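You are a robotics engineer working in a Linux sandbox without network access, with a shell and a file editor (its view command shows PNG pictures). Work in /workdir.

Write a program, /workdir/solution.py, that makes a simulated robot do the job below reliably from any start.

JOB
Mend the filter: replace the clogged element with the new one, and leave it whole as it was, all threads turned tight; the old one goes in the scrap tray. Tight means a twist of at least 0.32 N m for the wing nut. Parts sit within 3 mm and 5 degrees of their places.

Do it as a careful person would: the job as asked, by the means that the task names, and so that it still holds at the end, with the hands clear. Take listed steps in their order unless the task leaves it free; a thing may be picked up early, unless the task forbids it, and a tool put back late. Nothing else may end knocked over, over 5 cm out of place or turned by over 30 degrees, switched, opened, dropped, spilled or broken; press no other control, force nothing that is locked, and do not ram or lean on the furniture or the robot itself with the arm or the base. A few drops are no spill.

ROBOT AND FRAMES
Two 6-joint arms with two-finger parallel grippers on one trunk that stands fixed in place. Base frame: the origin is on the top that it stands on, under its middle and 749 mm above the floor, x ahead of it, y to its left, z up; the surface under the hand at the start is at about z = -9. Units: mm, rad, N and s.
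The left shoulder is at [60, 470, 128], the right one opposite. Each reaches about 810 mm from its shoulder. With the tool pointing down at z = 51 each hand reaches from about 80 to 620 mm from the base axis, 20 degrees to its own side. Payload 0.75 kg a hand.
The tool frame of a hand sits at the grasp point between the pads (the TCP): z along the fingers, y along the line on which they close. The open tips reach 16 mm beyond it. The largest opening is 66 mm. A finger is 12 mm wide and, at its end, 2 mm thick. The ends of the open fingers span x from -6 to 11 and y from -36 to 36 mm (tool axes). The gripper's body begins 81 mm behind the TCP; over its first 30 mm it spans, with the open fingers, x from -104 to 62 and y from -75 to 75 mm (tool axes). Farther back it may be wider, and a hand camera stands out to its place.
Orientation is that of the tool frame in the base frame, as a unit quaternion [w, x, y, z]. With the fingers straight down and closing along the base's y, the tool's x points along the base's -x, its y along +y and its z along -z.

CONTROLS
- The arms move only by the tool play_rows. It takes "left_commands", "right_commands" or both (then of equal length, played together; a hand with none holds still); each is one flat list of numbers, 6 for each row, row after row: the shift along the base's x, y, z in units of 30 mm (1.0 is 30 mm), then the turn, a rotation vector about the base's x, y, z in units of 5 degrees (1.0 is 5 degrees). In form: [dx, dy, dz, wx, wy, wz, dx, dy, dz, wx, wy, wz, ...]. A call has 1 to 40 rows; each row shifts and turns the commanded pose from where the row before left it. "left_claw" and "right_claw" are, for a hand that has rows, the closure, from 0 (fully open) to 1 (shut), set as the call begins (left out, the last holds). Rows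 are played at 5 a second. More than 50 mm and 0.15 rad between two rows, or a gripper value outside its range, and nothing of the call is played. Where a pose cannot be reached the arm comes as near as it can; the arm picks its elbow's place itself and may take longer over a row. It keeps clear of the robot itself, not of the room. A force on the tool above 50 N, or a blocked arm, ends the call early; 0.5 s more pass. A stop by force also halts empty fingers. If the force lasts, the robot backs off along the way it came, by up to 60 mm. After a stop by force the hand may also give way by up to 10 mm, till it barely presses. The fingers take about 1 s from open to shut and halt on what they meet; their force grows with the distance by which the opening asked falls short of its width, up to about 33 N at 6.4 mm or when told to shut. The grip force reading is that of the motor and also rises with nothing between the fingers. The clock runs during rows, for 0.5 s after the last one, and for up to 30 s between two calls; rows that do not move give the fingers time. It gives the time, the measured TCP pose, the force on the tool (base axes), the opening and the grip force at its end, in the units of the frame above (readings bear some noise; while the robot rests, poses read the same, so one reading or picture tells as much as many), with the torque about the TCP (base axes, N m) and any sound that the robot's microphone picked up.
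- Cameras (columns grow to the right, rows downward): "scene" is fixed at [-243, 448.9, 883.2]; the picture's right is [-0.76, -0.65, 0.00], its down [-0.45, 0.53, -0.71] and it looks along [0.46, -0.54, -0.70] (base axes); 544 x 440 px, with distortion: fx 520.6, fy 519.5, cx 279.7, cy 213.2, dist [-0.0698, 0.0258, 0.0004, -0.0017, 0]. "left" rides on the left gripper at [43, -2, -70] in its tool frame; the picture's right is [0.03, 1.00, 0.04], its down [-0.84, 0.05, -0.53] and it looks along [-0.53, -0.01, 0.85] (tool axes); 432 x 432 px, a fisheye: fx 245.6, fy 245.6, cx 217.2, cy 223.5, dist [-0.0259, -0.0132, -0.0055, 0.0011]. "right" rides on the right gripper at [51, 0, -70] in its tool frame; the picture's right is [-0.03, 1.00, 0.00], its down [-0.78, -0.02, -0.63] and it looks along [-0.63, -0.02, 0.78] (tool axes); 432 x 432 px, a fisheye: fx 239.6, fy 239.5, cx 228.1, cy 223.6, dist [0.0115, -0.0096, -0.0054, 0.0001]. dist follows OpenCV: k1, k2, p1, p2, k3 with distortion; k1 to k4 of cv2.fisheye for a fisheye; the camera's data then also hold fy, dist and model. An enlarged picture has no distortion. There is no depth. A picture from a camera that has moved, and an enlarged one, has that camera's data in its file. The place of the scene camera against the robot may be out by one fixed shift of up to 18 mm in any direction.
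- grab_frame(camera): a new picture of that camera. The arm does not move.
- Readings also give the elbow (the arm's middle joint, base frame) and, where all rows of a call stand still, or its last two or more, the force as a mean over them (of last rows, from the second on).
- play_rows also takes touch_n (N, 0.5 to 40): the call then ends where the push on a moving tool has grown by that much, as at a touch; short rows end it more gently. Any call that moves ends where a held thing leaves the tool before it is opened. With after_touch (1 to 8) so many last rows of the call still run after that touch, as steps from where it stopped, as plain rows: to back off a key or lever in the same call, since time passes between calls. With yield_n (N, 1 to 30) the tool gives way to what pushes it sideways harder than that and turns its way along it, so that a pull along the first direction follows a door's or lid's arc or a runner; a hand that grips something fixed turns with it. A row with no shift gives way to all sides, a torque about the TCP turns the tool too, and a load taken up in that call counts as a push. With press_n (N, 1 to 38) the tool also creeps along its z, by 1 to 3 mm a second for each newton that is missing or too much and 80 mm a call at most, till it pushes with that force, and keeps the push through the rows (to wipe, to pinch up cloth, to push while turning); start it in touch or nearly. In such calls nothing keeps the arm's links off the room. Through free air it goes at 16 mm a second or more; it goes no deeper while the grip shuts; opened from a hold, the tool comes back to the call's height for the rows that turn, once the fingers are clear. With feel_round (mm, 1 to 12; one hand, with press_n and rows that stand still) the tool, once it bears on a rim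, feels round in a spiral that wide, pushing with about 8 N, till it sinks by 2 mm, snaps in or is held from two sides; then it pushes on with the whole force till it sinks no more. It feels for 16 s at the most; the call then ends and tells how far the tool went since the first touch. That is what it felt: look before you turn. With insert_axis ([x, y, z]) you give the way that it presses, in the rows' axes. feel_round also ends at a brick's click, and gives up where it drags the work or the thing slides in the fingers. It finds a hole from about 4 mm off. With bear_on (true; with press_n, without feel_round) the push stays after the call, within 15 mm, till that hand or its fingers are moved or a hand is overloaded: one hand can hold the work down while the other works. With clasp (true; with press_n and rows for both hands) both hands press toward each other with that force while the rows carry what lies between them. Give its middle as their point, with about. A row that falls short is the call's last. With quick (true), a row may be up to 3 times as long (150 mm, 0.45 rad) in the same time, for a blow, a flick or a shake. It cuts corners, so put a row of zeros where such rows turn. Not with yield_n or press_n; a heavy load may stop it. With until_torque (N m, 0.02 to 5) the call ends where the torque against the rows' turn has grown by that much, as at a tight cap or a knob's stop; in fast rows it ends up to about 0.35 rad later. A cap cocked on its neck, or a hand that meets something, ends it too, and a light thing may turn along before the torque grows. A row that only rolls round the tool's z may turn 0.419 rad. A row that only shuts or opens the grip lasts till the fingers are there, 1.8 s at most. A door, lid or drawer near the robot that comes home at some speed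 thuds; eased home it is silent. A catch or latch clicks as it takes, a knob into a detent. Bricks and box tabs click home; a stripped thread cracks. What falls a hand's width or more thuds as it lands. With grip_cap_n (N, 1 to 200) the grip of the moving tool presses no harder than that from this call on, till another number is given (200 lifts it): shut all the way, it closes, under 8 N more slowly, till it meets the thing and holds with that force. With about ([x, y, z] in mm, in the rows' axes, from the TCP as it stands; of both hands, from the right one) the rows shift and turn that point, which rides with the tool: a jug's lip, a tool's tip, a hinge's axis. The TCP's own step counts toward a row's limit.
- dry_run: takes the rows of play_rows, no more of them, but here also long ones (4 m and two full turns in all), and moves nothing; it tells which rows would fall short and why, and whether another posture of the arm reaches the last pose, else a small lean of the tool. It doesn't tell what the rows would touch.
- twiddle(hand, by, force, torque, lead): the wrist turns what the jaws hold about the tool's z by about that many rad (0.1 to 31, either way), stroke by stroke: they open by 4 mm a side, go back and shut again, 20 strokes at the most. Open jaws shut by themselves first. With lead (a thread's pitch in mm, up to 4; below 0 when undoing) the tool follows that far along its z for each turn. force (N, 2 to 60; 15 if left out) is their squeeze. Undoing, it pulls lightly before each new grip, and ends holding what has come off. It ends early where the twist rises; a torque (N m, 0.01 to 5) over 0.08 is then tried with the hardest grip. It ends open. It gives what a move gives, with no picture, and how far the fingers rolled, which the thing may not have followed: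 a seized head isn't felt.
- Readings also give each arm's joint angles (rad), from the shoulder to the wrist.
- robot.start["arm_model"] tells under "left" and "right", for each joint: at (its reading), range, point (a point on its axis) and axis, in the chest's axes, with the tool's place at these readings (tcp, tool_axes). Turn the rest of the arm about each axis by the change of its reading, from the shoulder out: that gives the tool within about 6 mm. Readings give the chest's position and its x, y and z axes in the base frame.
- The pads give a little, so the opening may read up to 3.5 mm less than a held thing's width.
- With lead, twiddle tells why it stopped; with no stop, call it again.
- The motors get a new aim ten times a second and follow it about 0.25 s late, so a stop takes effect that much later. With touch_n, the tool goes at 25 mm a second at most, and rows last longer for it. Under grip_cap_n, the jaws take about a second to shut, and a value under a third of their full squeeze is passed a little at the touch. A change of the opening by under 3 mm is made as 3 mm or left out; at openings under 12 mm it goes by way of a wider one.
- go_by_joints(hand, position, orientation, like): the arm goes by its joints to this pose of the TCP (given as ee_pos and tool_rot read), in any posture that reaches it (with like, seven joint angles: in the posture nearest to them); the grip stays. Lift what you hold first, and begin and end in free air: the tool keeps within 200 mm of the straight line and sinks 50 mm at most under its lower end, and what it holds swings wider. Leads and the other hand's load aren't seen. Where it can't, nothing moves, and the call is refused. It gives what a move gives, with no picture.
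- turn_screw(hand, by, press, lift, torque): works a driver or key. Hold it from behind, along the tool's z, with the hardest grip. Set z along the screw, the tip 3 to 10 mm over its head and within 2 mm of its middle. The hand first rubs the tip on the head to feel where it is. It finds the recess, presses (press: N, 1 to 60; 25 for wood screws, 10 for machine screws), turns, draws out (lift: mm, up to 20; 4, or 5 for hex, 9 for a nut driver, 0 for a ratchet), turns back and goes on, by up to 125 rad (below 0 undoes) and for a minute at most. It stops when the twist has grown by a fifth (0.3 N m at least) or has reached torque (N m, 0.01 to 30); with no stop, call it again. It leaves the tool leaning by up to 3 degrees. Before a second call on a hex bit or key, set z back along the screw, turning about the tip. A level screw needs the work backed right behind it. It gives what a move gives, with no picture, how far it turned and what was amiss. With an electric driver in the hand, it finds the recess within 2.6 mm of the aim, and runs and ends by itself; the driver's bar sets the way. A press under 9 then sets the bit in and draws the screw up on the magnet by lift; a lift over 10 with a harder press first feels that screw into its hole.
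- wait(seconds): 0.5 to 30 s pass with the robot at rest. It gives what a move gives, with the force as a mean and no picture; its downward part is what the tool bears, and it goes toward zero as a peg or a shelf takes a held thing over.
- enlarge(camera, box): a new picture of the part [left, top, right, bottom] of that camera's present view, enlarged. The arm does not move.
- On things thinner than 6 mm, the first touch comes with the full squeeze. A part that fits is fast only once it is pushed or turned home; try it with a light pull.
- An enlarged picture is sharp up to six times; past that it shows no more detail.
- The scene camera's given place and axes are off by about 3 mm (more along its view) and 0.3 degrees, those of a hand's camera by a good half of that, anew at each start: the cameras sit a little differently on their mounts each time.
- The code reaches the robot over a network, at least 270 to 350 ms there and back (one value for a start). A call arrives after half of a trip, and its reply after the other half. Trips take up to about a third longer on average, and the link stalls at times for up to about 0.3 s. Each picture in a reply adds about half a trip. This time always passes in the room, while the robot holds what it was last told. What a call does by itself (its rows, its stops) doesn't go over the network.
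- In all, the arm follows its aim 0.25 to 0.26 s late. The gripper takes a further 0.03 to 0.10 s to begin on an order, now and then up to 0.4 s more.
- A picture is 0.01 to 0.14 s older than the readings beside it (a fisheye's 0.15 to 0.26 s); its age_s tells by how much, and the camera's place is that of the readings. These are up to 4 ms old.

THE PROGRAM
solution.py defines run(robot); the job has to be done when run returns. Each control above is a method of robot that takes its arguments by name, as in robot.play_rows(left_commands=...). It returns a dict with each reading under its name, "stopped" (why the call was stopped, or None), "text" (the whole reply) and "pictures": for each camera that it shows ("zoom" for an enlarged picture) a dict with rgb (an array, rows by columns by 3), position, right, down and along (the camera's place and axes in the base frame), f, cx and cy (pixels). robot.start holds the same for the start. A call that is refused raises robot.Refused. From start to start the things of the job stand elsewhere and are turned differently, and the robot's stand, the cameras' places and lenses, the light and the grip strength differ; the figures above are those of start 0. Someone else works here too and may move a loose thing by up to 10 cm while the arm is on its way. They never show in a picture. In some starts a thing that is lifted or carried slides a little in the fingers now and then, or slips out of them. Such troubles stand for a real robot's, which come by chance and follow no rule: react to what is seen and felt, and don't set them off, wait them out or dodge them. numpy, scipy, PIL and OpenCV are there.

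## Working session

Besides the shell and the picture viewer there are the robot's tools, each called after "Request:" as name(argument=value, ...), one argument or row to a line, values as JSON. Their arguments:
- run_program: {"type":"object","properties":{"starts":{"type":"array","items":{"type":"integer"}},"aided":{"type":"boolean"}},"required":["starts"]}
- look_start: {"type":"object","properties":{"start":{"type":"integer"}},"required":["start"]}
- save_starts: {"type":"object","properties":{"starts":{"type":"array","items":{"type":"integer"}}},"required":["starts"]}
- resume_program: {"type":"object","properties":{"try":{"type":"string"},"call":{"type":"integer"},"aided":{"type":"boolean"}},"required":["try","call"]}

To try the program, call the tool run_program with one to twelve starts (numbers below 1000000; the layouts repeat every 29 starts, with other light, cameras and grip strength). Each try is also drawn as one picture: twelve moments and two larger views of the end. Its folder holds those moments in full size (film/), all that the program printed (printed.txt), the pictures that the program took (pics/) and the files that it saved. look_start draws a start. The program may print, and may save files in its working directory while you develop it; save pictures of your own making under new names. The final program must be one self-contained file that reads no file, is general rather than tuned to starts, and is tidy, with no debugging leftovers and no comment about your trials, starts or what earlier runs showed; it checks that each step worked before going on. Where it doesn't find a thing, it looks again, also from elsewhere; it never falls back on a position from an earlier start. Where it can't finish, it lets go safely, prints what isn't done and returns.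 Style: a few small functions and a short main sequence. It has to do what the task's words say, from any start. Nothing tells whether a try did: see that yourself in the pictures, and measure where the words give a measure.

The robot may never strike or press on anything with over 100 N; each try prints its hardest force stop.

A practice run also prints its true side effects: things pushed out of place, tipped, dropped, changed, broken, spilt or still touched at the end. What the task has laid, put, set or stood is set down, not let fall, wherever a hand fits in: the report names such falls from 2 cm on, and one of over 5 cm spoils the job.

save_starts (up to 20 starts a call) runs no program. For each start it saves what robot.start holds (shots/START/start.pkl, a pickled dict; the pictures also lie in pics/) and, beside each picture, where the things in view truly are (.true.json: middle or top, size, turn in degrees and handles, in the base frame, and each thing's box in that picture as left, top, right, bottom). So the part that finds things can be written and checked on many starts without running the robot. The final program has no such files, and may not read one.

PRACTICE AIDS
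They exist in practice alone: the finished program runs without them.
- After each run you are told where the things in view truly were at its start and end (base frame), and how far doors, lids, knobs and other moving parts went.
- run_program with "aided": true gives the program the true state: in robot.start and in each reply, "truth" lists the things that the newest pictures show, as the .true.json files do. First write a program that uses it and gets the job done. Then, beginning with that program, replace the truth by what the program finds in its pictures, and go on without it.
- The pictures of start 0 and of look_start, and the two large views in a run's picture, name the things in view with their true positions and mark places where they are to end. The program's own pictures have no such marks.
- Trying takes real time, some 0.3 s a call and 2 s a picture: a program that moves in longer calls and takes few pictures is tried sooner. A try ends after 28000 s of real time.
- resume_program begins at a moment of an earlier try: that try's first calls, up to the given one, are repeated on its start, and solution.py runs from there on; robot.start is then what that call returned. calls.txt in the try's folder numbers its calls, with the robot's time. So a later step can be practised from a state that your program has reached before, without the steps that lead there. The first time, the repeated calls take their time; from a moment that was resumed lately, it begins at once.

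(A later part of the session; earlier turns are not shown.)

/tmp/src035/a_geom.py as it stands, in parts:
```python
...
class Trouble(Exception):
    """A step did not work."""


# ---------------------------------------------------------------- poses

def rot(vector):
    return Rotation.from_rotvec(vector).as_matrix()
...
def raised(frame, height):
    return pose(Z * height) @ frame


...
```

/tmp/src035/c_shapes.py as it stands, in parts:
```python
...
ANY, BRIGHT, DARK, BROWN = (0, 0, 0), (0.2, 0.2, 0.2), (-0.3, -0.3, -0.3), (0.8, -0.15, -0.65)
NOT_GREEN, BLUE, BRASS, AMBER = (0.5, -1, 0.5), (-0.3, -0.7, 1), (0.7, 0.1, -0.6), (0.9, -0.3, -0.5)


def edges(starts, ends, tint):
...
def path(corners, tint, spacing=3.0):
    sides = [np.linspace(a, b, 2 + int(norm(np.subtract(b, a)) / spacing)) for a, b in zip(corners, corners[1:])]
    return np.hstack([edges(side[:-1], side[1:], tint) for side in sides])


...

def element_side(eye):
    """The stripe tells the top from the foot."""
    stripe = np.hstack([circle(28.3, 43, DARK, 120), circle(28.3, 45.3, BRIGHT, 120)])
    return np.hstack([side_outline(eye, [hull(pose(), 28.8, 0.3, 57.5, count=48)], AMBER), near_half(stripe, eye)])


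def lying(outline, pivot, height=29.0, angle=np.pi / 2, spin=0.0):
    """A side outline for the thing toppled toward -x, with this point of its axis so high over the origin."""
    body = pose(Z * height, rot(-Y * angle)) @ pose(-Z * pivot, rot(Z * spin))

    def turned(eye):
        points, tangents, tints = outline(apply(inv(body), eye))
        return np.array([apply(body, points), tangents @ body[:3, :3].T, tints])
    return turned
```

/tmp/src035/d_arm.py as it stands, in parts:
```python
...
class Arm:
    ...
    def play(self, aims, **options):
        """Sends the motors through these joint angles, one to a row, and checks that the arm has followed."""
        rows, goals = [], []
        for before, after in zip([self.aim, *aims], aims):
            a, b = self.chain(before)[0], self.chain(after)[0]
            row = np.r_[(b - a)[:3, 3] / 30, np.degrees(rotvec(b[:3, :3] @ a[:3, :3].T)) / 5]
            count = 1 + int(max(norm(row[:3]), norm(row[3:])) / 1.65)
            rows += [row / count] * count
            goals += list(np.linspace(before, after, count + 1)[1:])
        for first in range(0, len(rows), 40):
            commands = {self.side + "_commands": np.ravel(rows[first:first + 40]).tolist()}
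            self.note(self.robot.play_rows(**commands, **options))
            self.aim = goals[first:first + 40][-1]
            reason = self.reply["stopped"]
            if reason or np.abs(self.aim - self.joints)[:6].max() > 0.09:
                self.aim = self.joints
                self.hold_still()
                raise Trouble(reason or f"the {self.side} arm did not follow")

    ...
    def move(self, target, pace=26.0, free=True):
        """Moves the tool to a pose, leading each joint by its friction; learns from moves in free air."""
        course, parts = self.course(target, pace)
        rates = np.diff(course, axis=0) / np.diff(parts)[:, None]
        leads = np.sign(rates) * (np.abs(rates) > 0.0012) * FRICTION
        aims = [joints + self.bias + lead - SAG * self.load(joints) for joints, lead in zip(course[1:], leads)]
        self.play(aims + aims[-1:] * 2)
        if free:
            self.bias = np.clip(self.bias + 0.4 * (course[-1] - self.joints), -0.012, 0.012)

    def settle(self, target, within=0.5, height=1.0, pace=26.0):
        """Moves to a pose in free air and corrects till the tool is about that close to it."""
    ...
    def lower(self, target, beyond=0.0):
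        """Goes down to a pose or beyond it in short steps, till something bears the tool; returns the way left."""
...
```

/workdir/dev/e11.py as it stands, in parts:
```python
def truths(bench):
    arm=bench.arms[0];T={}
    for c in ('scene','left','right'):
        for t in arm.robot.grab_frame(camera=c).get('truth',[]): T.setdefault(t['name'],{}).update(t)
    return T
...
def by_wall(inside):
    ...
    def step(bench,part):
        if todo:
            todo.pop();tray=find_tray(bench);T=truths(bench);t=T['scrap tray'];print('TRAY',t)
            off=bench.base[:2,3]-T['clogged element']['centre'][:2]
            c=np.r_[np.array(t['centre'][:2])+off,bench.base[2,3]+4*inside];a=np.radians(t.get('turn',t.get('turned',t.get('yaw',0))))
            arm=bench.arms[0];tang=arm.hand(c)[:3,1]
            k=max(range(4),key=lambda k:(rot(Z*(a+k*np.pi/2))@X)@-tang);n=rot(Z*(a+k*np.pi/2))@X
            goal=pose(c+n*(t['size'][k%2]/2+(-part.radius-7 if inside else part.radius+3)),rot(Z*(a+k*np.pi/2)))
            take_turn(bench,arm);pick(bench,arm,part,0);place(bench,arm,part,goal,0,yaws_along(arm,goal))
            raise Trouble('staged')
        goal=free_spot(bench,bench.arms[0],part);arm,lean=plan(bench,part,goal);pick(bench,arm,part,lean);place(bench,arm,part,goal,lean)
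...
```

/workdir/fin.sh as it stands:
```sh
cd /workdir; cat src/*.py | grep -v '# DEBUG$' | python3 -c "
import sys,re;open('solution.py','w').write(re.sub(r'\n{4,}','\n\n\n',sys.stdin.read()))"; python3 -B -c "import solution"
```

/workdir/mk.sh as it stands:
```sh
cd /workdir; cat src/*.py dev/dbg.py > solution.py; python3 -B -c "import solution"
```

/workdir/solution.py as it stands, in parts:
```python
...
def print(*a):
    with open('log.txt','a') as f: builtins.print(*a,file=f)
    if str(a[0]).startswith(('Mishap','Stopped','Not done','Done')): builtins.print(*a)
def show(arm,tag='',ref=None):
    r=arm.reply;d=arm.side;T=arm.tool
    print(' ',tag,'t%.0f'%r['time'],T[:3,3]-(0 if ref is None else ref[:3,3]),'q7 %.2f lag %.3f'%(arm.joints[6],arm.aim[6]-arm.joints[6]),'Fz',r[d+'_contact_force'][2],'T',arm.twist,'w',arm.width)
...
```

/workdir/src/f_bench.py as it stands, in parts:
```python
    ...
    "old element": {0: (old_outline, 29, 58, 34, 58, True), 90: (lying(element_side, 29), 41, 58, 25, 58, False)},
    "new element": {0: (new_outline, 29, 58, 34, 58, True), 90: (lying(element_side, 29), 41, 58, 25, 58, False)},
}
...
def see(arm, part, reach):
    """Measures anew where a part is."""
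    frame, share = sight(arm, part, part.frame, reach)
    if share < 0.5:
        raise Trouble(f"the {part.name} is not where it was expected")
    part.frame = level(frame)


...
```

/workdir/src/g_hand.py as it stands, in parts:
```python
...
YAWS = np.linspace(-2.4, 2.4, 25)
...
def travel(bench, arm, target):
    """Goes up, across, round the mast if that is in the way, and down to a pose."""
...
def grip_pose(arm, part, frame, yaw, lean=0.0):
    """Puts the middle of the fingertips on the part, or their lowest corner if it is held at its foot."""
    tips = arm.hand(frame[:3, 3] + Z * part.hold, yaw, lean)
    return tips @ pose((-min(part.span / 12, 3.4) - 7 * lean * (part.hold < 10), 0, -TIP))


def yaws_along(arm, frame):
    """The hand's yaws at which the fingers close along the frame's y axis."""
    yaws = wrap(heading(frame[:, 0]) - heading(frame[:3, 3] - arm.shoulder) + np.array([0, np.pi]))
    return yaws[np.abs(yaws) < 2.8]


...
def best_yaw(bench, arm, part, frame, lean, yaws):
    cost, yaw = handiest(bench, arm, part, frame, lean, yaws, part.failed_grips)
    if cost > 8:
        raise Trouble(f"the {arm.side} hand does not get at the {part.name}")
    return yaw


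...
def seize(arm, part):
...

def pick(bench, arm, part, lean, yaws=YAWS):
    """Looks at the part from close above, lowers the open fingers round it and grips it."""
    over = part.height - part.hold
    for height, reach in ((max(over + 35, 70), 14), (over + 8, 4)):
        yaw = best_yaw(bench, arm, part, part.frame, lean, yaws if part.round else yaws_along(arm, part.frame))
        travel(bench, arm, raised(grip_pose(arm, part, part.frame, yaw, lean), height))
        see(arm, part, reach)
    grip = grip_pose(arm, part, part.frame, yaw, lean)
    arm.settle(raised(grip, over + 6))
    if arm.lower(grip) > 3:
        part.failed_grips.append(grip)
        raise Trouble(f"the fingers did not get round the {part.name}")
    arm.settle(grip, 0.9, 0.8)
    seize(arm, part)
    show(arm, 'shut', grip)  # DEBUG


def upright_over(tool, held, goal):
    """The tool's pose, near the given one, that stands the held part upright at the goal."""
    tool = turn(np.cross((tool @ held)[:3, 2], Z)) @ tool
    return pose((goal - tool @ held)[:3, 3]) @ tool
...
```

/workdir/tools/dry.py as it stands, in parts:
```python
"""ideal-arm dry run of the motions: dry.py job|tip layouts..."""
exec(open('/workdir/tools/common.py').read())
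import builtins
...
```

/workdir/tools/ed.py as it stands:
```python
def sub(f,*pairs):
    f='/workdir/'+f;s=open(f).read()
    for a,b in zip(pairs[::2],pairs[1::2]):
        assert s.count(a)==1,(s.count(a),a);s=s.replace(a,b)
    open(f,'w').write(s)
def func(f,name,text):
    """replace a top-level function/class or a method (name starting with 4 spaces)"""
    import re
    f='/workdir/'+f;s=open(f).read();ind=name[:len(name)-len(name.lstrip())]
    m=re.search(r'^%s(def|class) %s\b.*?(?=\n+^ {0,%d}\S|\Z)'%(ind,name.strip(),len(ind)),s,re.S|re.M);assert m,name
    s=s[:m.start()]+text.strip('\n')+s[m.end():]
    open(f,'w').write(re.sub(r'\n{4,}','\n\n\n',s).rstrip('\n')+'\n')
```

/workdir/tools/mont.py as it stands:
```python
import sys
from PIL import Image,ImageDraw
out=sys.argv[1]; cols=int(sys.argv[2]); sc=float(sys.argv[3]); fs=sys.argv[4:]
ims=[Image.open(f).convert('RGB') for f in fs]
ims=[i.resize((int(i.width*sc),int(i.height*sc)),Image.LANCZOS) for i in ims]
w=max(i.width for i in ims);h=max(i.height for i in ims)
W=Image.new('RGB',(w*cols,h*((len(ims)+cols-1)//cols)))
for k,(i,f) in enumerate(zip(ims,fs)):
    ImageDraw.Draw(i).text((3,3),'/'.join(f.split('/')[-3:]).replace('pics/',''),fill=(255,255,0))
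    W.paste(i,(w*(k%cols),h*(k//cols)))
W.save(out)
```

```bash
cd /workdir && cat > /tmp/p.py <<'E'
import sys;sys.path.insert(0,'/workdir/tools')
from ed import *
sub('src/a_geom.py','''    """A step did not work."""
''','''    """A step did not work."""


class Halted(Trouble):
    """A move did not get through."""
''')
sub('src/c_shapes.py',
"def element_side(eye):","def element_side(eye, tint=AMBER):",
"0.3, 57.5, count=48)], AMBER)","0.3, 57.5, count=48)], tint)",
"(0.7, 0.1, -0.6), (0.9, -0.3, -0.5)\n","(0.7, 0.1, -0.6), (0.9, -0.3, -0.5)\nCREAM = (1, -0.2, -0.4)\n",
"def lying(","def new_side(eye):\n    return element_side(eye, CREAM)\n\n\ndef lying(")
sub('src/f_bench.py',"(new_outline, 29, 58, 34, 58, True), 90: (lying(element_side, 29)","(new_outline, 29, 58, 34, 58, True), 90: (lying(new_side, 29)")
sub('src/d_arm.py',"raise Trouble(reason or","raise Halted(reason or",
'''        if free:
''','''        if free:
            if self.push > 18 and (self.tool - target)[2, 3] > 4:
                raise Halted(f"the {self.side} hand came down on something")
''')
func('src/g_hand.py','pick','''
def pick(bench, arm, part, lean, yaws=YAWS):
    """Looks at the part from close above, lowers the open fingers round it and grips it."""
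    over = part.height - part.hold
    try:
        for height, reach in ((max(over + 35, 70), 14), (over + 8, 4)):
            yaw = best_yaw(bench, arm, part, part.frame, lean, yaws if part.round else yaws_along(arm, part.frame))
            travel(bench, arm, raised(grip_pose(arm, part, part.frame, yaw, lean), height))
            see(arm, part, reach)
        grip = grip_pose(arm, part, part.frame, yaw, lean)
        arm.settle(raised(grip, over + 6))
        if arm.lower(grip) > 3:
            raise Halted(f"the fingers did not get round the {part.name}")
    except Halted:
        part.failed_grips.append(arm.tool)
        raise
    arm.settle(grip, 0.9, 0.8)
    seize(arm, part)
    show(arm, 'shut', grip)  # DEBUG
''')
sub('dev/e11.py',"T=truths(bench);t=T['scrap tray'];print('TRAY',t)","T={};[T.setdefault(t['name'],{}).update(t) for t in bench.arms[0].robot.start['truth']];t=truths(bench).get('scrap tray',T['scrap tray']);print('TRAY',t)",
"t['centre'][:2])+off","t.get('centre',t.get('top'))[:2])+off")
E
python3 /tmp/p.py && sed -i "s/^STEPS=.*/STEPS=STEPS[:4]+(('x','cover',by_wall(1)),('x','new',upset(1)))+STEPS[4:]/" dev/e11.py && sh mk.sh; cat dev/e11.py >> solution.py; python3 -B -c "import solution"; grep -n "def pick" -A24 src/g_hand.py | tail -8
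```

```text
129-    show(arm, 'shut', grip)  # DEBUG
130-
131-
132-def upright_over(tool, held, goal):
133-    """The tool's pose, near the given one, that stands the held part upright at the goal."""
134-    tool = turn(np.cross((tool @ held)[:3, 2], Z)) @ tool
135-    return pose((goal - tool @ held)[:3, 3]) @ tool
136-
```

Request:
run_program(
  starts=[14,28],
  aided=true,
)

```text
start 14: the program ran to its end; ended at 2314 s after 1213 calls; force stops 0; side effects: none; picture: runs/038_start14/film.png
truly, at the start (base frame, mm): new element middle [244.0, -76.0, 17.0], turned 110.0 degrees; sight ring middle [189.0, 35.0, 90.0], turned -88.0 degrees; filter cover middle [189.0, 35.0, 108.0], turned -88.0 degrees; wing nut middle [189.0, 35.0, 128.0], turned -121.0 degrees; clogged element middle [189.0, 35.0, 51.0], turned -88.0 degrees; scrap tray top [203.0, 288.0, -5.0], turned -91.0 degrees; leaflet middle [464.0, 159.0, 113.0], turned -73.0 degrees; diesel filter box middle [569.0, 554.0, 22.0], turned -51.0 degrees; scrap tray middle [203.0, 288.0, 8.0], turned -91.0 degrees; diesel filter box middle [546.0, 721.0, 22.0], turned -119.0 degrees
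truly, at the end (base frame, mm): new element middle [190.0, 34.0, 51.0], turned -97.0 degrees; sight ring middle [188.0, 34.0, 90.0], turned -88.0 degrees; filter cover middle [189.0, 34.0, 108.0], turned 54.0 degrees; wing nut middle [189.0, 35.0, 126.0], turned 149.0 degrees; clogged element middle [190.0, 290.0, 21.0], turned -70.0 degrees; scrap tray top [193.0, 288.0, -5.0], turned -90.0 degrees; scrap tray middle [193.0, 288.0, 8.0], turned -90.0 degrees; leaflet middle [464.0, 159.0, 113.0], turned -73.0 degrees; test oil bottle middle [533.0, -564.0, 98.0], turned -86.0 degrees
Mishap: staged
Mishap: the left hand came down on something
Done

start 28: the program ran to its end; ended at 2234 s after 1174 calls; force stops 0; side effects: none; picture: runs/038_start28/film.png
truly, at the start (base frame, mm): new element middle [233.0, -32.0, 21.0], turned 75.0 degrees; sight ring middle [317.0, 29.0, 94.0], turned -89.0 degrees; filter cover middle [317.0, 29.0, 113.0], turned -89.0 degrees; wing nut middle [317.0, 29.0, 131.0], turned -89.0 degrees; clogged element middle [317.0, 29.0, 54.0], turned -89.0 degrees; scrap tray top [164.0, 268.0, -3.0], turned -119.0 degrees; scrap tray middle [164.0, 268.0, 10.0], turned -119.0 degrees; leaflet middle [519.0, -3.0, 136.0], turned -97.0 degrees; test oil bottle middle [639.0, -531.0, 108.0], turned -107.0 degrees
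truly, at the end (base frame, mm): new element middle [318.0, 30.0, 54.0], turned 148.0 degrees; sight ring middle [318.0, 30.0, 94.0], turned 156.0 degrees; filter cover middle [318.0, 30.0, 113.0], turned 111.0 degrees; wing nut middle [317.0, 29.0, 131.0], turned -167.0 degrees; clogged element middle [159.0, 259.0, 24.0], turned -94.0 degrees; scrap tray top [157.0, 258.0, -3.0], turned -116.0 degrees; scrap tray middle [157.0, 258.0, 10.0], turned -116.0 degrees
Mishap: staged
Done
```

```bash
cd /workdir && sh fin.sh && cp solution.py /tmp/final_candidate2.py && rm -rf /tmp/src039 && cp -r src /tmp/src039 && wc -l solution.py && awk 'length>120' solution.py | wc -l && grep -n "print(\|DEBUG\|open(\|truth\|pickle" solution.py; python3 - <<'E'
import ast,builtins
t=ast.parse(open('/workdir/solution.py').read())
defs={n.name for n in ast.walk(t) if isinstance(n,(ast.FunctionDef,ast.ClassDef))}|{n.id for n in ast.walk(t) if isinstance(n,ast.Name) and isinstance(n.ctx,ast.Store)}|{n.arg for n in ast.walk(t) if isinstance(n,ast.arg)}|{(a.asname or a.name) for n in ast.walk(t) if isinstance(n,(ast.Import,ast.ImportFrom)) for a in n.names}|{n.name for n in ast.walk(t) if isinstance(n,ast.ExceptHandler) and n.name}
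used={n.id for n in ast.walk(t) if isinstance(n,ast.Name) and isinstance(n.ctx,ast.Load)};attrs={n.attr for n in ast.walk(t) if isinstance(n,ast.Attribute)}
print('undefined',used-defs-set(dir(builtins)),'unused',defs-used-attrs)
E
```

```text
1283 solution.py
0
1254:            print(f"Mishap: {trouble}")
1282:        print(f"Stopped: {trouble}")
1283:    print("Not done: " + "; ".join(step[0] for step in to_do) if to_do else "Done")
undefined set() unused {'run', '_', '__init__'}
```

Request:
run_program(
  starts=[123,124,125,126,127,128,129,130,131,132,133,134],
)

```text
start 123: the program ran to its end; ended at 1762 s after 881 calls; force stops 0; side effects: none; picture: runs/039_start123/film.png
truly, at the start (base frame, mm): new element middle [152.0, -165.0, 25.0], turned -155.0 degrees; sight ring middle [126.0, -20.0, 103.0], turned -92.0 degrees; filter cover middle [126.0, -20.0, 123.0], turned -92.0 degrees; wing nut middle [126.0, -20.0, 144.0], turned 69.0 degrees; clogged element middle [126.0, -20.0, 61.0], turned -92.0 degrees; scrap tray top [6.0, 170.0, 0.0], turned -121.0 degrees; leaflet middle [414.0, -88.0, 125.0], turned -91.0 degrees; scrap tray middle [6.0, 170.0, 14.0], turned -121.0 degrees
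truly, at the end (base frame, mm): new element middle [126.0, -18.0, 61.0], turned -158.0 degrees; sight ring middle [125.0, -19.0, 103.0], turned -90.0 degrees; filter cover middle [126.0, -20.0, 123.0], turned -91.0 degrees; wing nut middle [126.0, -20.0, 142.0], turned -81.0 degrees; clogged element middle [6.0, 177.0, 29.0], turned -91.0 degrees; scrap tray top [6.0, 170.0, 0.0], turned -121.0 degrees; leaflet middle [414.0, -88.0, 125.0], turned -91.0 degrees; diesel filter box middle [489.0, 483.0, 31.0], turned -84.0 degrees; scrap tray middle [6.0, 170.0, 14.0], turned -121.0 degrees; test oil bottle middle [503.0, -633.0, 101.0], turned -73.0 degrees
Mishap: stopped in row 8 (left hand): the held thing left the tool; the commanded pose is now the measured one
Done

start 124: the program ran to its end; ended at 1438 s after 766 calls; force stops 0; side effects: none; picture: runs/039_start124/film.png
truly, at the start (base frame, mm): new element middle [79.0, -125.0, 24.0], turned -12.0 degrees; sight ring middle [264.0, -121.0, 100.0], turned -85.0 degrees; filter cover middle [264.0, -121.0, 120.0], turned -85.0 degrees; wing nut middle [264.0, -121.0, 140.0], turned 101.0 degrees; clogged element middle [264.0, -121.0, 59.0], turned -85.0 degrees; scrap tray top [183.0, 126.0, 0.0], turned -87.0 degrees; leaflet middle [525.0, -47.0, 120.0], turned -97.0 degrees; diesel filter box middle [534.0, 558.0, 28.0], turned -44.0 degrees; diesel filter box middle [600.0, 466.0, 28.0], turned -80.0 degrees
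truly, at the end (base frame, mm): new element middle [265.0, -120.0, 59.0], turned -5.0 degrees; sight ring middle [265.0, -120.0, 100.0], turned -85.0 degrees; filter cover middle [264.0, -120.0, 120.0], turned -85.0 degrees; wing nut middle [264.0, -121.0, 138.0], turned -169.0 degrees; clogged element middle [183.0, 133.0, 28.0], turned -67.0 degrees; scrap tray top [183.0, 126.0, 0.0], turned -87.0 degrees; scrap tray middle [183.0, 126.0, 14.0], turned -87.0 degrees
Done

start 125: the program ran to its end; ended at 1421 s after 760 calls; force stops 0; side effects: none; picture: runs/039_start125/film.png
truly, at the start (base frame, mm): new element middle [122.0, -169.0, 25.0], turned 65.0 degrees; sight ring middle [295.0, -73.0, 109.0], turned -88.0 degrees; filter cover middle [295.0, -73.0, 131.0], turned -88.0 degrees; wing nut middle [295.0, -73.0, 154.0], turned 26.0 degrees; clogged element middle [295.0, -73.0, 64.0], turned -88.0 degrees; scrap tray top [178.0, 194.0, -3.0], turned -75.0 degrees; scrap tray middle [178.0, 194.0, 10.0], turned -75.0 degrees; leaflet middle [603.0, -100.0, 136.0], turned -88.0 degrees
truly, at the end (base frame, mm): new element middle [295.0, -72.0, 64.0], turned 48.0 degrees; sight ring middle [295.0, -73.0, 109.0], turned -84.0 degrees; filter cover middle [295.0, -72.0, 131.0], turned -89.0 degrees; wing nut middle [295.0, -73.0, 152.0], turned 103.0 degrees; clogged element middle [174.0, 194.0, 29.0], turned -89.0 degrees; scrap tray top [178.0, 193.0, -3.0], turned -75.0 degrees; scrap tray middle [178.0, 193.0, 10.0], turned -75.0 degrees
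Mishap: the wing nut is not where it was expected
Done

start 126: the program ran to its end; ended at 1339 s after 718 calls; force stops 0; side effects: none; picture: runs/039_start126/film.png
truly, at the start (base frame, mm): new element middle [137.0, -177.0, 22.0], turned 133.0 degrees; sight ring middle [257.0, -152.0, 97.0], turned -94.0 degrees; filter cover middle [257.0, -152.0, 116.0], turned -94.0 degrees; wing nut middle [257.0, -152.0, 134.0], turned -94.0 degrees; clogged element middle [257.0, -152.0, 57.0], turned -94.0 degrees; scrap tray top [296.0, 211.0, -2.0], turned -150.0 degrees; leaflet middle [457.0, -181.0, 119.0], turned -88.0 degrees; scrap tray middle [296.0, 211.0, 11.0], turned -150.0 degrees
truly, at the end (base frame, mm): new element middle [258.0, -151.0, 57.0], turned 116.0 degrees; sight ring middle [258.0, -151.0, 97.0], turned -95.0 degrees; filter cover middle [257.0, -151.0, 116.0], turned -94.0 degrees; wing nut middle [257.0, -152.0, 134.0], turned -135.0 degrees; clogged element middle [297.0, 211.0, 26.0], turned -47.0 degrees; scrap tray top [296.0, 211.0, -2.0], turned -150.0 degrees; scrap tray middle [296.0, 211.0, 11.0], turned -150.0 degrees; leaflet middle [457.0, -181.0, 119.0], turned -88.0 degrees
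Done

start 127: the program ran to its end; ended at 1810 s after 947 calls; force stops 0; side effects: none; picture: runs/039_start127/film.png
truly, at the start (base frame, mm): new element middle [54.0, -214.0, 24.0], turned 68.0 degrees; sight ring middle [207.0, -120.0, 97.0], turned -86.0 degrees; filter cover middle [207.0, -120.0, 116.0], turned -86.0 degrees; wing nut middle [207.0, -120.0, 134.0], turned -86.0 degrees; clogged element middle [207.0, -120.0, 58.0], turned -86.0 degrees; scrap tray top [255.0, 147.0, 1.0], turned -86.0 degrees; diesel filter box middle [507.0, 571.0, 31.0], turned -85.0 degrees; diesel filter box middle [563.0, 449.0, 31.0], turned -96.0 degrees; leaflet middle [485.0, -139.0, 122.0], turned -104.0 degrees; test oil bottle middle [600.0, -623.0, 109.0], turned -42.0 degrees
truly, at the end (base frame, mm): new element middle [207.0, -119.0, 58.0], turned 43.0 degrees; sight ring middle [207.0, -120.0, 97.0], turned -86.0 degrees; filter cover middle [207.0, -119.0, 115.0], turned -85.0 degrees; wing nut middle [207.0, -120.0, 133.0], turned 177.0 degrees; clogged element middle [253.0, 147.0, 28.0], turned -69.0 degrees; scrap tray top [255.0, 147.0, 1.0], turned -86.0 degrees; scrap tray middle [255.0, 147.0, 15.0], turned -86.0 degrees; leaflet middle [485.0, -139.0, 122.0], turned -104.0 degrees; diesel filter box middle [563.0, 449.0, 31.0], turned -96.0 degrees; diesel filter box middle [507.0, 571.0, 31.0], turned -85.0 degrees
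Mishap: the wing nut has left the fingers
Mishap: the left hand does not get at the old element
Mishap: the left hand does not get at the old element
Mishap: the left hand does not get at the old element
Mishap: the left hand does not get at the old element
Mishap: the wing nut is not where it was expected
Done

start 128: the program ran to its end; ended at 711 s after 334 calls; force stops 0; side effects: us filter bowl is still touched; picture: runs/039_start128/film.png
truly, at the start (base frame, mm): new element middle [311.0, -330.0, 25.0], turned -67.0 degrees; sight ring middle [277.0, -138.0, 108.0], turned -89.0 degrees; filter cover middle [277.0, -138.0, 129.0], turned -89.0 degrees; wing nut middle [277.0, -138.0, 153.0], turned 149.0 degrees; clogged element middle [277.0, -138.0, 63.0], turned -89.0 degrees; scrap tray top [283.0, 131.0, -2.0], turned -98.0 degrees; leaflet middle [501.0, -46.0, 125.0], turned -95.0 degrees; diesel filter box middle [622.0, 398.0, 31.0], turned -60.0 degrees
truly, at the end (base frame, mm): new element middle [311.0, -330.0, 25.0], turned -67.0 degrees; sight ring middle [293.0, -518.0, 8.0], turned -152.0 degrees; filter cover middle [290.0, -518.0, 29.0], turned -128.0 degrees; wing nut middle [100.0, -168.0, 7.0], turned 101.0 degrees; clogged element middle [277.0, -138.0, 63.0], turned -89.0 degrees; scrap tray top [283.0, 131.0, -2.0], turned -98.0 degrees; scrap tray middle [283.0, 131.0, 11.0], turned -98.0 degrees; test oil bottle middle [681.0, -738.0, 109.0], turned -80.0 degrees
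Mishap: the fingers did not close on the wing nut
Mishap: the fingers did not close on the wing nut
Mishap: the cover did not come down on the table
Mishap: the cover did not come down on the table
Mishap: the cover did not come down on the table
Mishap: the cover did not come down on the table
Mishap: the cover did not come down on the table
Mishap: the cover did not come down on the table
Mishap: the cover did not come down on the table
Stopped: the cover did not come down on the table
Not done: take off the cover; take off the sight ring; put the old element in the tray; fit the new element; refit the sight ring; refit the cover; screw the wing nut on tight

start 129: the program ran to its end; ended at 1725 s after 885 calls; force stops 0; side effects: none; picture: runs/039_start129/film.png
truly, at the start (base frame, mm): new element middle [299.0, -220.0, 29.0], turned 130.0 degrees; sight ring middle [277.0, -43.0, 108.0], turned -88.0 degrees; filter cover middle [277.0, -43.0, 128.0], turned -88.0 degrees; wing nut middle [277.0, -43.0, 149.0], turned 40.0 degrees; clogged element middle [277.0, -43.0, 66.0], turned -88.0 degrees; scrap tray top [316.0, 298.0, 4.0], turned -56.0 degrees; scrap tray middle [316.0, 298.0, 17.0], turned -56.0 degrees; leaflet middle [603.0, -31.0, 133.0], turned -92.0 degrees
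truly, at the end (base frame, mm): new element middle [278.0, -42.0, 66.0], turned 147.0 degrees; sight ring middle [277.0, -42.0, 108.0], turned -88.0 degrees; filter cover middle [277.0, -44.0, 128.0], turned 50.0 degrees; wing nut middle [277.0, -43.0, 148.0], turned -36.0 degrees; clogged element middle [314.0, 297.0, 33.0], turned -52.0 degrees; scrap tray top [316.0, 298.0, 4.0], turned -56.0 degrees; scrap tray middle [316.0, 298.0, 17.0], turned -56.0 degrees
Mishap: stopped in row 8 (right hand): the held thing left the tool; the commanded pose is now the measured one
Mishap: stopped in row 21 (right hand): the held thing left the tool; the commanded pose is now the measured one
Mishap: stopped in row 10 (right hand): the held thing left the tool; the commanded pose is now the measured one
Done

start 130: the program ran to its end; ended at 1715 s after 903 calls; force stops 0; side effects: none; picture: runs/039_start130/film.png
truly, at the start (base frame, mm): new element middle [244.0, -76.0, 17.0], turned 110.0 degrees; sight ring middle [189.0, 35.0, 90.0], turned -88.0 degrees; filter cover middle [189.0, 35.0, 108.0], turned -88.0 degrees; wing nut middle [189.0, 35.0, 128.0], turned -121.0 degrees; clogged element middle [189.0, 35.0, 51.0], turned -88.0 degrees; scrap tray top [203.0, 288.0, -5.0], turned -91.0 degrees; leaflet middle [464.0, 159.0, 113.0], turned -73.0 degrees; scrap tray middle [203.0, 288.0, 8.0], turned -91.0 degrees
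truly, at the end (base frame, mm): new element middle [189.0, 34.0, 51.0], turned 114.0 degrees; sight ring middle [189.0, 36.0, 90.0], turned -89.0 degrees; filter cover middle [189.0, 33.0, 108.0], turned -89.0 degrees; wing nut middle [189.0, 35.0, 126.0], turned 133.0 degrees; clogged element middle [201.0, 288.0, 21.0], turned -68.0 degrees; scrap tray top [203.0, 288.0, -5.0], turned -91.0 degrees; scrap tray middle [203.0, 288.0, 8.0], turned -91.0 degrees; leaflet middle [464.0, 159.0, 113.0], turned -73.0 degrees; test oil bottle middle [533.0, -564.0, 98.0], turned -86.0 degrees
Mishap: the new element is not where it was expected
Done

start 131: the program ran to its end; ended at 2317 s after 1155 calls; force stops 0; side effects: none; picture: runs/039_start131/film.png
truly, at the start (base frame, mm): new element middle [171.0, -258.0, 22.0], turned -16.0 degrees; sight ring middle [223.0, -97.0, 99.0], turned -87.0 degrees; filter cover middle [223.0, -97.0, 118.0], turned -87.0 degrees; wing nut middle [223.0, -97.0, 137.0], turned -87.0 degrees; clogged element middle [223.0, -97.0, 57.0], turned -87.0 degrees; scrap tray top [101.0, 195.0, -2.0], turned -124.0 degrees; leaflet middle [498.0, -178.0, 125.0], turned -69.0 degrees; diesel filter box middle [579.0, 442.0, 27.0], turned -109.0 degrees; diesel filter box middle [584.0, 588.0, 27.0], turned -86.0 degrees
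truly, at the end (base frame, mm): new element middle [224.0, -97.0, 57.0], turned -12.0 degrees; sight ring middle [223.0, -97.0, 99.0], turned -87.0 degrees; filter cover middle [224.0, -97.0, 118.0], turned -64.0 degrees; wing nut middle [223.0, -97.0, 137.0], turned 129.0 degrees; clogged element middle [96.0, 192.0, 26.0], turned -96.0 degrees; scrap tray top [101.0, 195.0, -2.0], turned -124.0 degrees; scrap tray middle [101.0, 195.0, 12.0], turned -124.0 degrees; leaflet middle [498.0, -177.0, 125.0], turned -69.0 degrees; diesel filter box middle [579.0, 442.0, 27.0], turned -109.0 degrees
Mishap: stopped in row 14 (right hand): the held thing left the tool; the commanded pose is now the measured one
Mishap: stopped in row 12 (right hand): the held thing left the tool; the commanded pose is now the measured one
Done

start 132: the program ran to its end; ended at 1559 s after 789 calls; force stops 0; side effects: none; picture: runs/039_start132/film.png
truly, at the start (base frame, mm): new element middle [155.0, -274.0, 28.0], turned -106.0 degrees; sight ring middle [235.0, -138.0, 108.0], turned -88.0 degrees; filter cover middle [235.0, -138.0, 128.0], turned -88.0 degrees; wing nut middle [235.0, -138.0, 148.0], turned -88.0 degrees; clogged element middle [235.0, -138.0, 65.0], turned -88.0 degrees; scrap tray top [209.0, 155.0, 3.0], turned -84.0 degrees; diesel filter box middle [577.0, 419.0, 34.0], turned -112.0 degrees; diesel filter box middle [581.0, 539.0, 34.0], turned -100.0 degrees; leaflet middle [492.0, -68.0, 123.0], turned -101.0 degrees
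truly, at the end (base frame, mm): new element middle [236.0, -137.0, 65.0], turned -108.0 degrees; sight ring middle [235.0, -137.0, 108.0], turned -91.0 degrees; filter cover middle [236.0, -137.0, 128.0], turned -74.0 degrees; wing nut middle [235.0, -138.0, 148.0], turned 162.0 degrees; clogged element middle [208.0, 154.0, 32.0], turned -57.0 degrees; scrap tray top [209.0, 155.0, 3.0], turned -84.0 degrees; scrap tray middle [209.0, 155.0, 16.0], turned -84.0 degrees; diesel filter box middle [577.0, 419.0, 34.0], turned -112.0 degrees; leaflet middle [492.0, -68.0, 123.0], turned -101.0 degrees
Mishap: the cover is not where it was expected
Done

start 133: the program ran to its end; ended at 1392 s after 756 calls; force stops 0; side effects: none; picture: runs/039_start133/film.png
truly, at the start (base frame, mm): new element middle [219.0, -194.0, 18.0], turned -108.0 degrees; sight ring middle [210.0, -57.0, 93.0], turned -96.0 degrees; filter cover middle [210.0, -57.0, 113.0], turned -96.0 degrees; wing nut middle [210.0, -57.0, 133.0], turned -134.0 degrees; clogged element middle [210.0, -57.0, 53.0], turned -96.0 degrees; scrap tray top [175.0, 248.0, -6.0], turned -107.0 degrees; leaflet middle [453.0, 21.0, 121.0], turned -89.0 degrees; scrap tray middle [175.0, 248.0, 7.0], turned -107.0 degrees
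truly, at the end (base frame, mm): new element middle [211.0, -57.0, 53.0], turned -76.0 degrees; sight ring middle [210.0, -58.0, 93.0], turned -96.0 degrees; filter cover middle [211.0, -58.0, 113.0], turned -100.0 degrees; wing nut middle [210.0, -57.0, 131.0], turned 143.0 degrees; clogged element middle [173.0, 249.0, 22.0], turned -85.0 degrees; scrap tray top [175.0, 247.0, -6.0], turned -107.0 degrees; scrap tray middle [175.0, 247.0, 7.0], turned -107.0 degrees
Mishap: stopped in row 6 (right hand): the held thing left the tool; the commanded pose is now the measured one
Done

start 134: the program ran to its end; ended at 1429 s after 748 calls; force stops 0; side effects: none; picture: runs/039_start134/film.png
truly, at the start (base frame, mm): new element middle [175.0, -47.0, 22.0], turned 113.0 degrees; sight ring middle [299.0, -42.0, 94.0], turned -86.0 degrees; filter cover middle [299.0, -42.0, 113.0], turned -86.0 degrees; wing nut middle [299.0, -42.0, 131.0], turned -86.0 degrees; clogged element middle [299.0, -42.0, 55.0], turned -86.0 degrees; scrap tray top [233.0, 169.0, -1.0], turned -113.0 degrees; scrap tray middle [233.0, 169.0, 11.0], turned -113.0 degrees; leaflet middle [532.0, -123.0, 122.0], turned -68.0 degrees
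truly, at the end (base frame, mm): new element middle [300.0, -41.0, 55.0], turned 99.0 degrees; sight ring middle [298.0, -42.0, 94.0], turned -86.0 degrees; filter cover middle [299.0, -41.0, 113.0], turned -86.0 degrees; wing nut middle [299.0, -42.0, 131.0], turned 178.0 degrees; clogged element middle [231.0, 168.0, 26.0], turned -82.0 degrees; scrap tray top [233.0, 169.0, -1.0], turned -113.0 degrees; scrap tray middle [233.0, 169.0, 11.0], turned -113.0 degrees; leaflet middle [532.0, -123.0, 122.0], turned -68.0 degrees
Done
```

```bash
cd /workdir && sh mk.sh && P=runs/039_start128/pics && ls $P | grep png | tr '\n' ' '; python3 tools/mont.py v/m.png 6 0.55 $(ls $P/*zoom.png | tail -n +17 | head -24)
```

```text
000_left.png 000_right.png 000_scene.png 004_zoom.png 007_zoom.png 011_zoom.png 013_zoom.png 016_zoom.png 019_zoom.png 021_zoom.png 024_zoom.png 029_zoom.png 032_zoom.png 034_zoom.png 037_zoom.png 039_zoom.png 042_zoom.png 047_left.png 050_right.png 051_zoom.png 054_zoom.png 059_right.png 066_zoom.png 082_zoom.png 087_right.png 093_zoom.png 110_zoom.png 115_right.png 121_zoom.png 129_zoom.png 140_zoom.png 150_zoom.png 158_zoom.png 166_zoom.png 179_zoom.png 190_zoom.png 199_zoom.png 203_zoom.png 222_zoom.png 227_right.png 232_zoom.png 234_zoom.png 251_zoom.png 269_right.png 273_zoom.png 287_right.png 290_zoom.png 304_right.png 307_zoom.png 321_right.png 324_zoom.png 338_right.png 341_zoom.png 354_right.png 357_zoom.png 371_right.png 374_zoom.png 
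```

View /workdir/v/m.png

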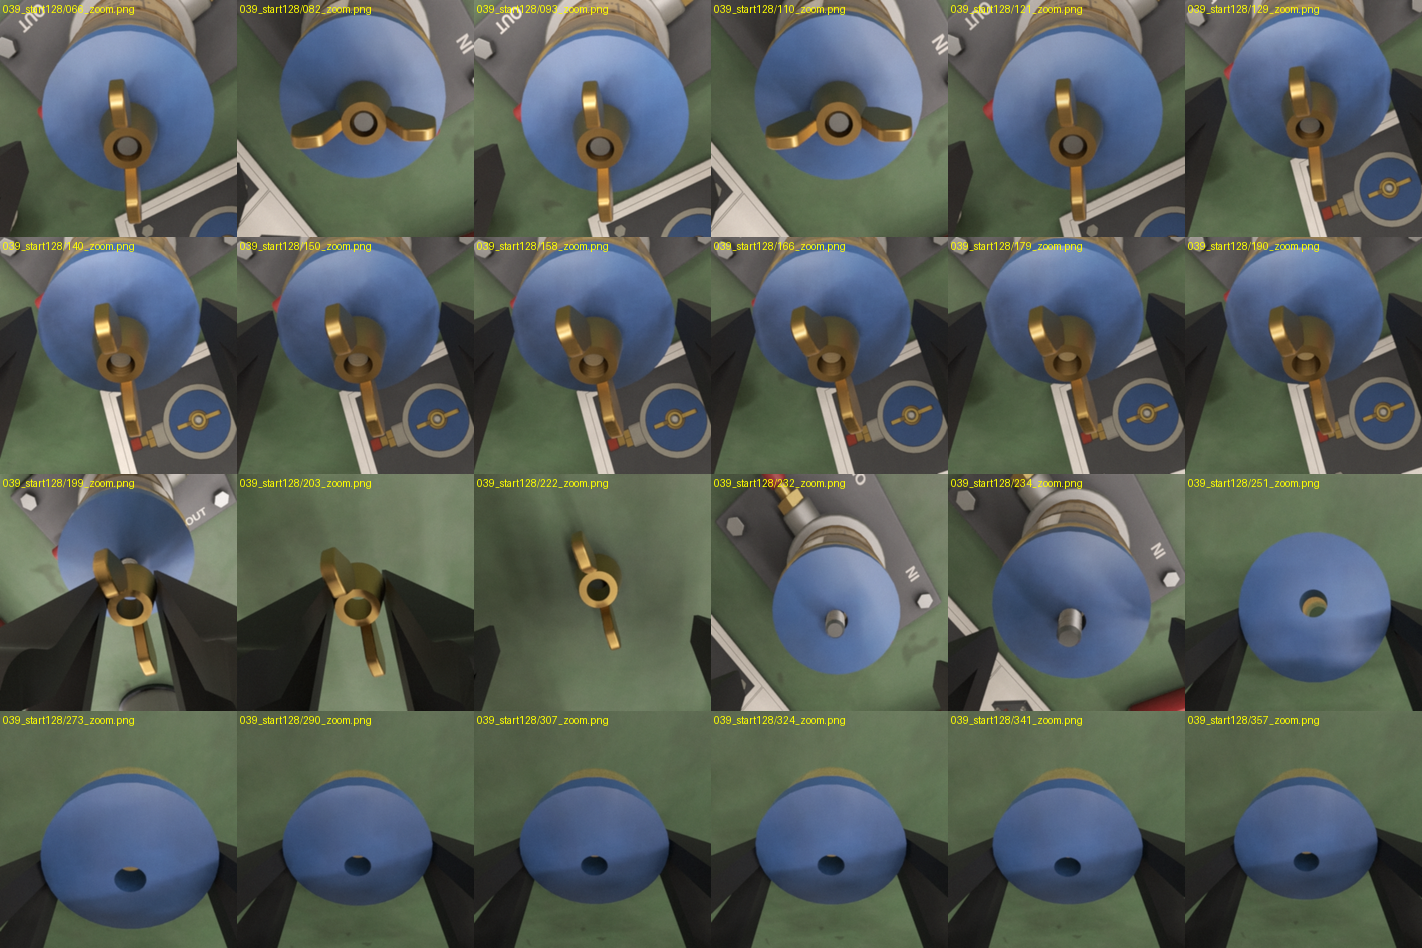

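Request:
run_program(
  starts=[127,128],
)

```text
start 127: the program ran to its end; ended at 1572 s after 823 calls; force stops 0; side effects: none; picture: runs/040_start127/film.png
truly, at the start (base frame, mm): new element middle [54.0, -214.0, 24.0], turned 68.0 degrees; sight ring middle [207.0, -120.0, 97.0], turned -86.0 degrees; filter cover middle [207.0, -120.0, 116.0], turned -86.0 degrees; wing nut middle [207.0, -120.0, 134.0], turned -86.0 degrees; clogged element middle [207.0, -120.0, 58.0], turned -86.0 degrees; scrap tray top [255.0, 147.0, 1.0], turned -86.0 degrees; diesel filter box middle [507.0, 571.0, 31.0], turned -85.0 degrees; diesel filter box middle [563.0, 449.0, 31.0], turned -96.0 degrees; leaflet middle [485.0, -139.0, 122.0], turned -104.0 degrees; test oil bottle middle [600.0, -623.0, 109.0], turned -42.0 degrees
truly, at the end (base frame, mm): new element middle [206.0, -119.0, 58.0], turned 43.0 degrees; sight ring middle [207.0, -119.0, 97.0], turned -71.0 degrees; filter cover middle [206.0, -121.0, 115.0], turned -85.0 degrees; wing nut middle [207.0, -120.0, 133.0], turned -180.0 degrees; clogged element middle [253.0, 149.0, 28.0], turned -69.0 degrees; scrap tray top [255.0, 147.0, 1.0], turned -86.0 degrees; scrap tray middle [255.0, 147.0, 15.0], turned -86.0 degrees; leaflet middle [485.0, -139.0, 122.0], turned -104.0 degrees; diesel filter box middle [563.0, 449.0, 31.0], turned -96.0 degrees; diesel filter box middle [507.0, 571.0, 31.0], turned -85.0 degrees
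Mishap: the left hand does not get at the old element
Mishap: the sight ring is not where it was expected
Done

start 128: the program ran to its end; ended at 2346 s after 1214 calls; force stops 0; side effects: none; picture: runs/040_start128/film.png
truly, at the start (base frame, mm): new element middle [311.0, -330.0, 25.0], turned -67.0 degrees; sight ring middle [277.0, -138.0, 108.0], turned -89.0 degrees; filter cover middle [277.0, -138.0, 129.0], turned -89.0 degrees; wing nut middle [277.0, -138.0, 153.0], turned 149.0 degrees; clogged element middle [277.0, -138.0, 63.0], turned -89.0 degrees; scrap tray top [283.0, 131.0, -2.0], turned -98.0 degrees; leaflet middle [501.0, -46.0, 125.0], turned -95.0 degrees; diesel filter box middle [622.0, 398.0, 31.0], turned -60.0 degrees
truly, at the end (base frame, mm): new element middle [276.0, -139.0, 63.0], turned -41.0 degrees; sight ring middle [292.0, -467.0, 8.0], turned -140.0 degrees; filter cover middle [290.0, -467.0, 29.0], turned -133.0 degrees; wing nut middle [102.0, -166.0, 7.0], turned 100.0 degrees; clogged element middle [279.0, 132.0, 29.0], turned -89.0 degrees; scrap tray top [283.0, 131.0, -2.0], turned -98.0 degrees; scrap tray middle [283.0, 131.0, 11.0], turned -98.0 degrees
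Mishap: the fingers did not close on the wing nut
Mishap: the sight ring is not where it was expected
Mishap: the sight ring is not where it was expected
Mishap: the sight ring was not found
Mishap: the sight ring was not found
Mishap: the sight ring was not found
Mishap: the sight ring was not found
Mishap: the sight ring was not found
Mishap: the sight ring was not found
Stopped: the sight ring could not be handled
Not done: refit the sight ring; refit the cover; screw the wing nut on tight
```

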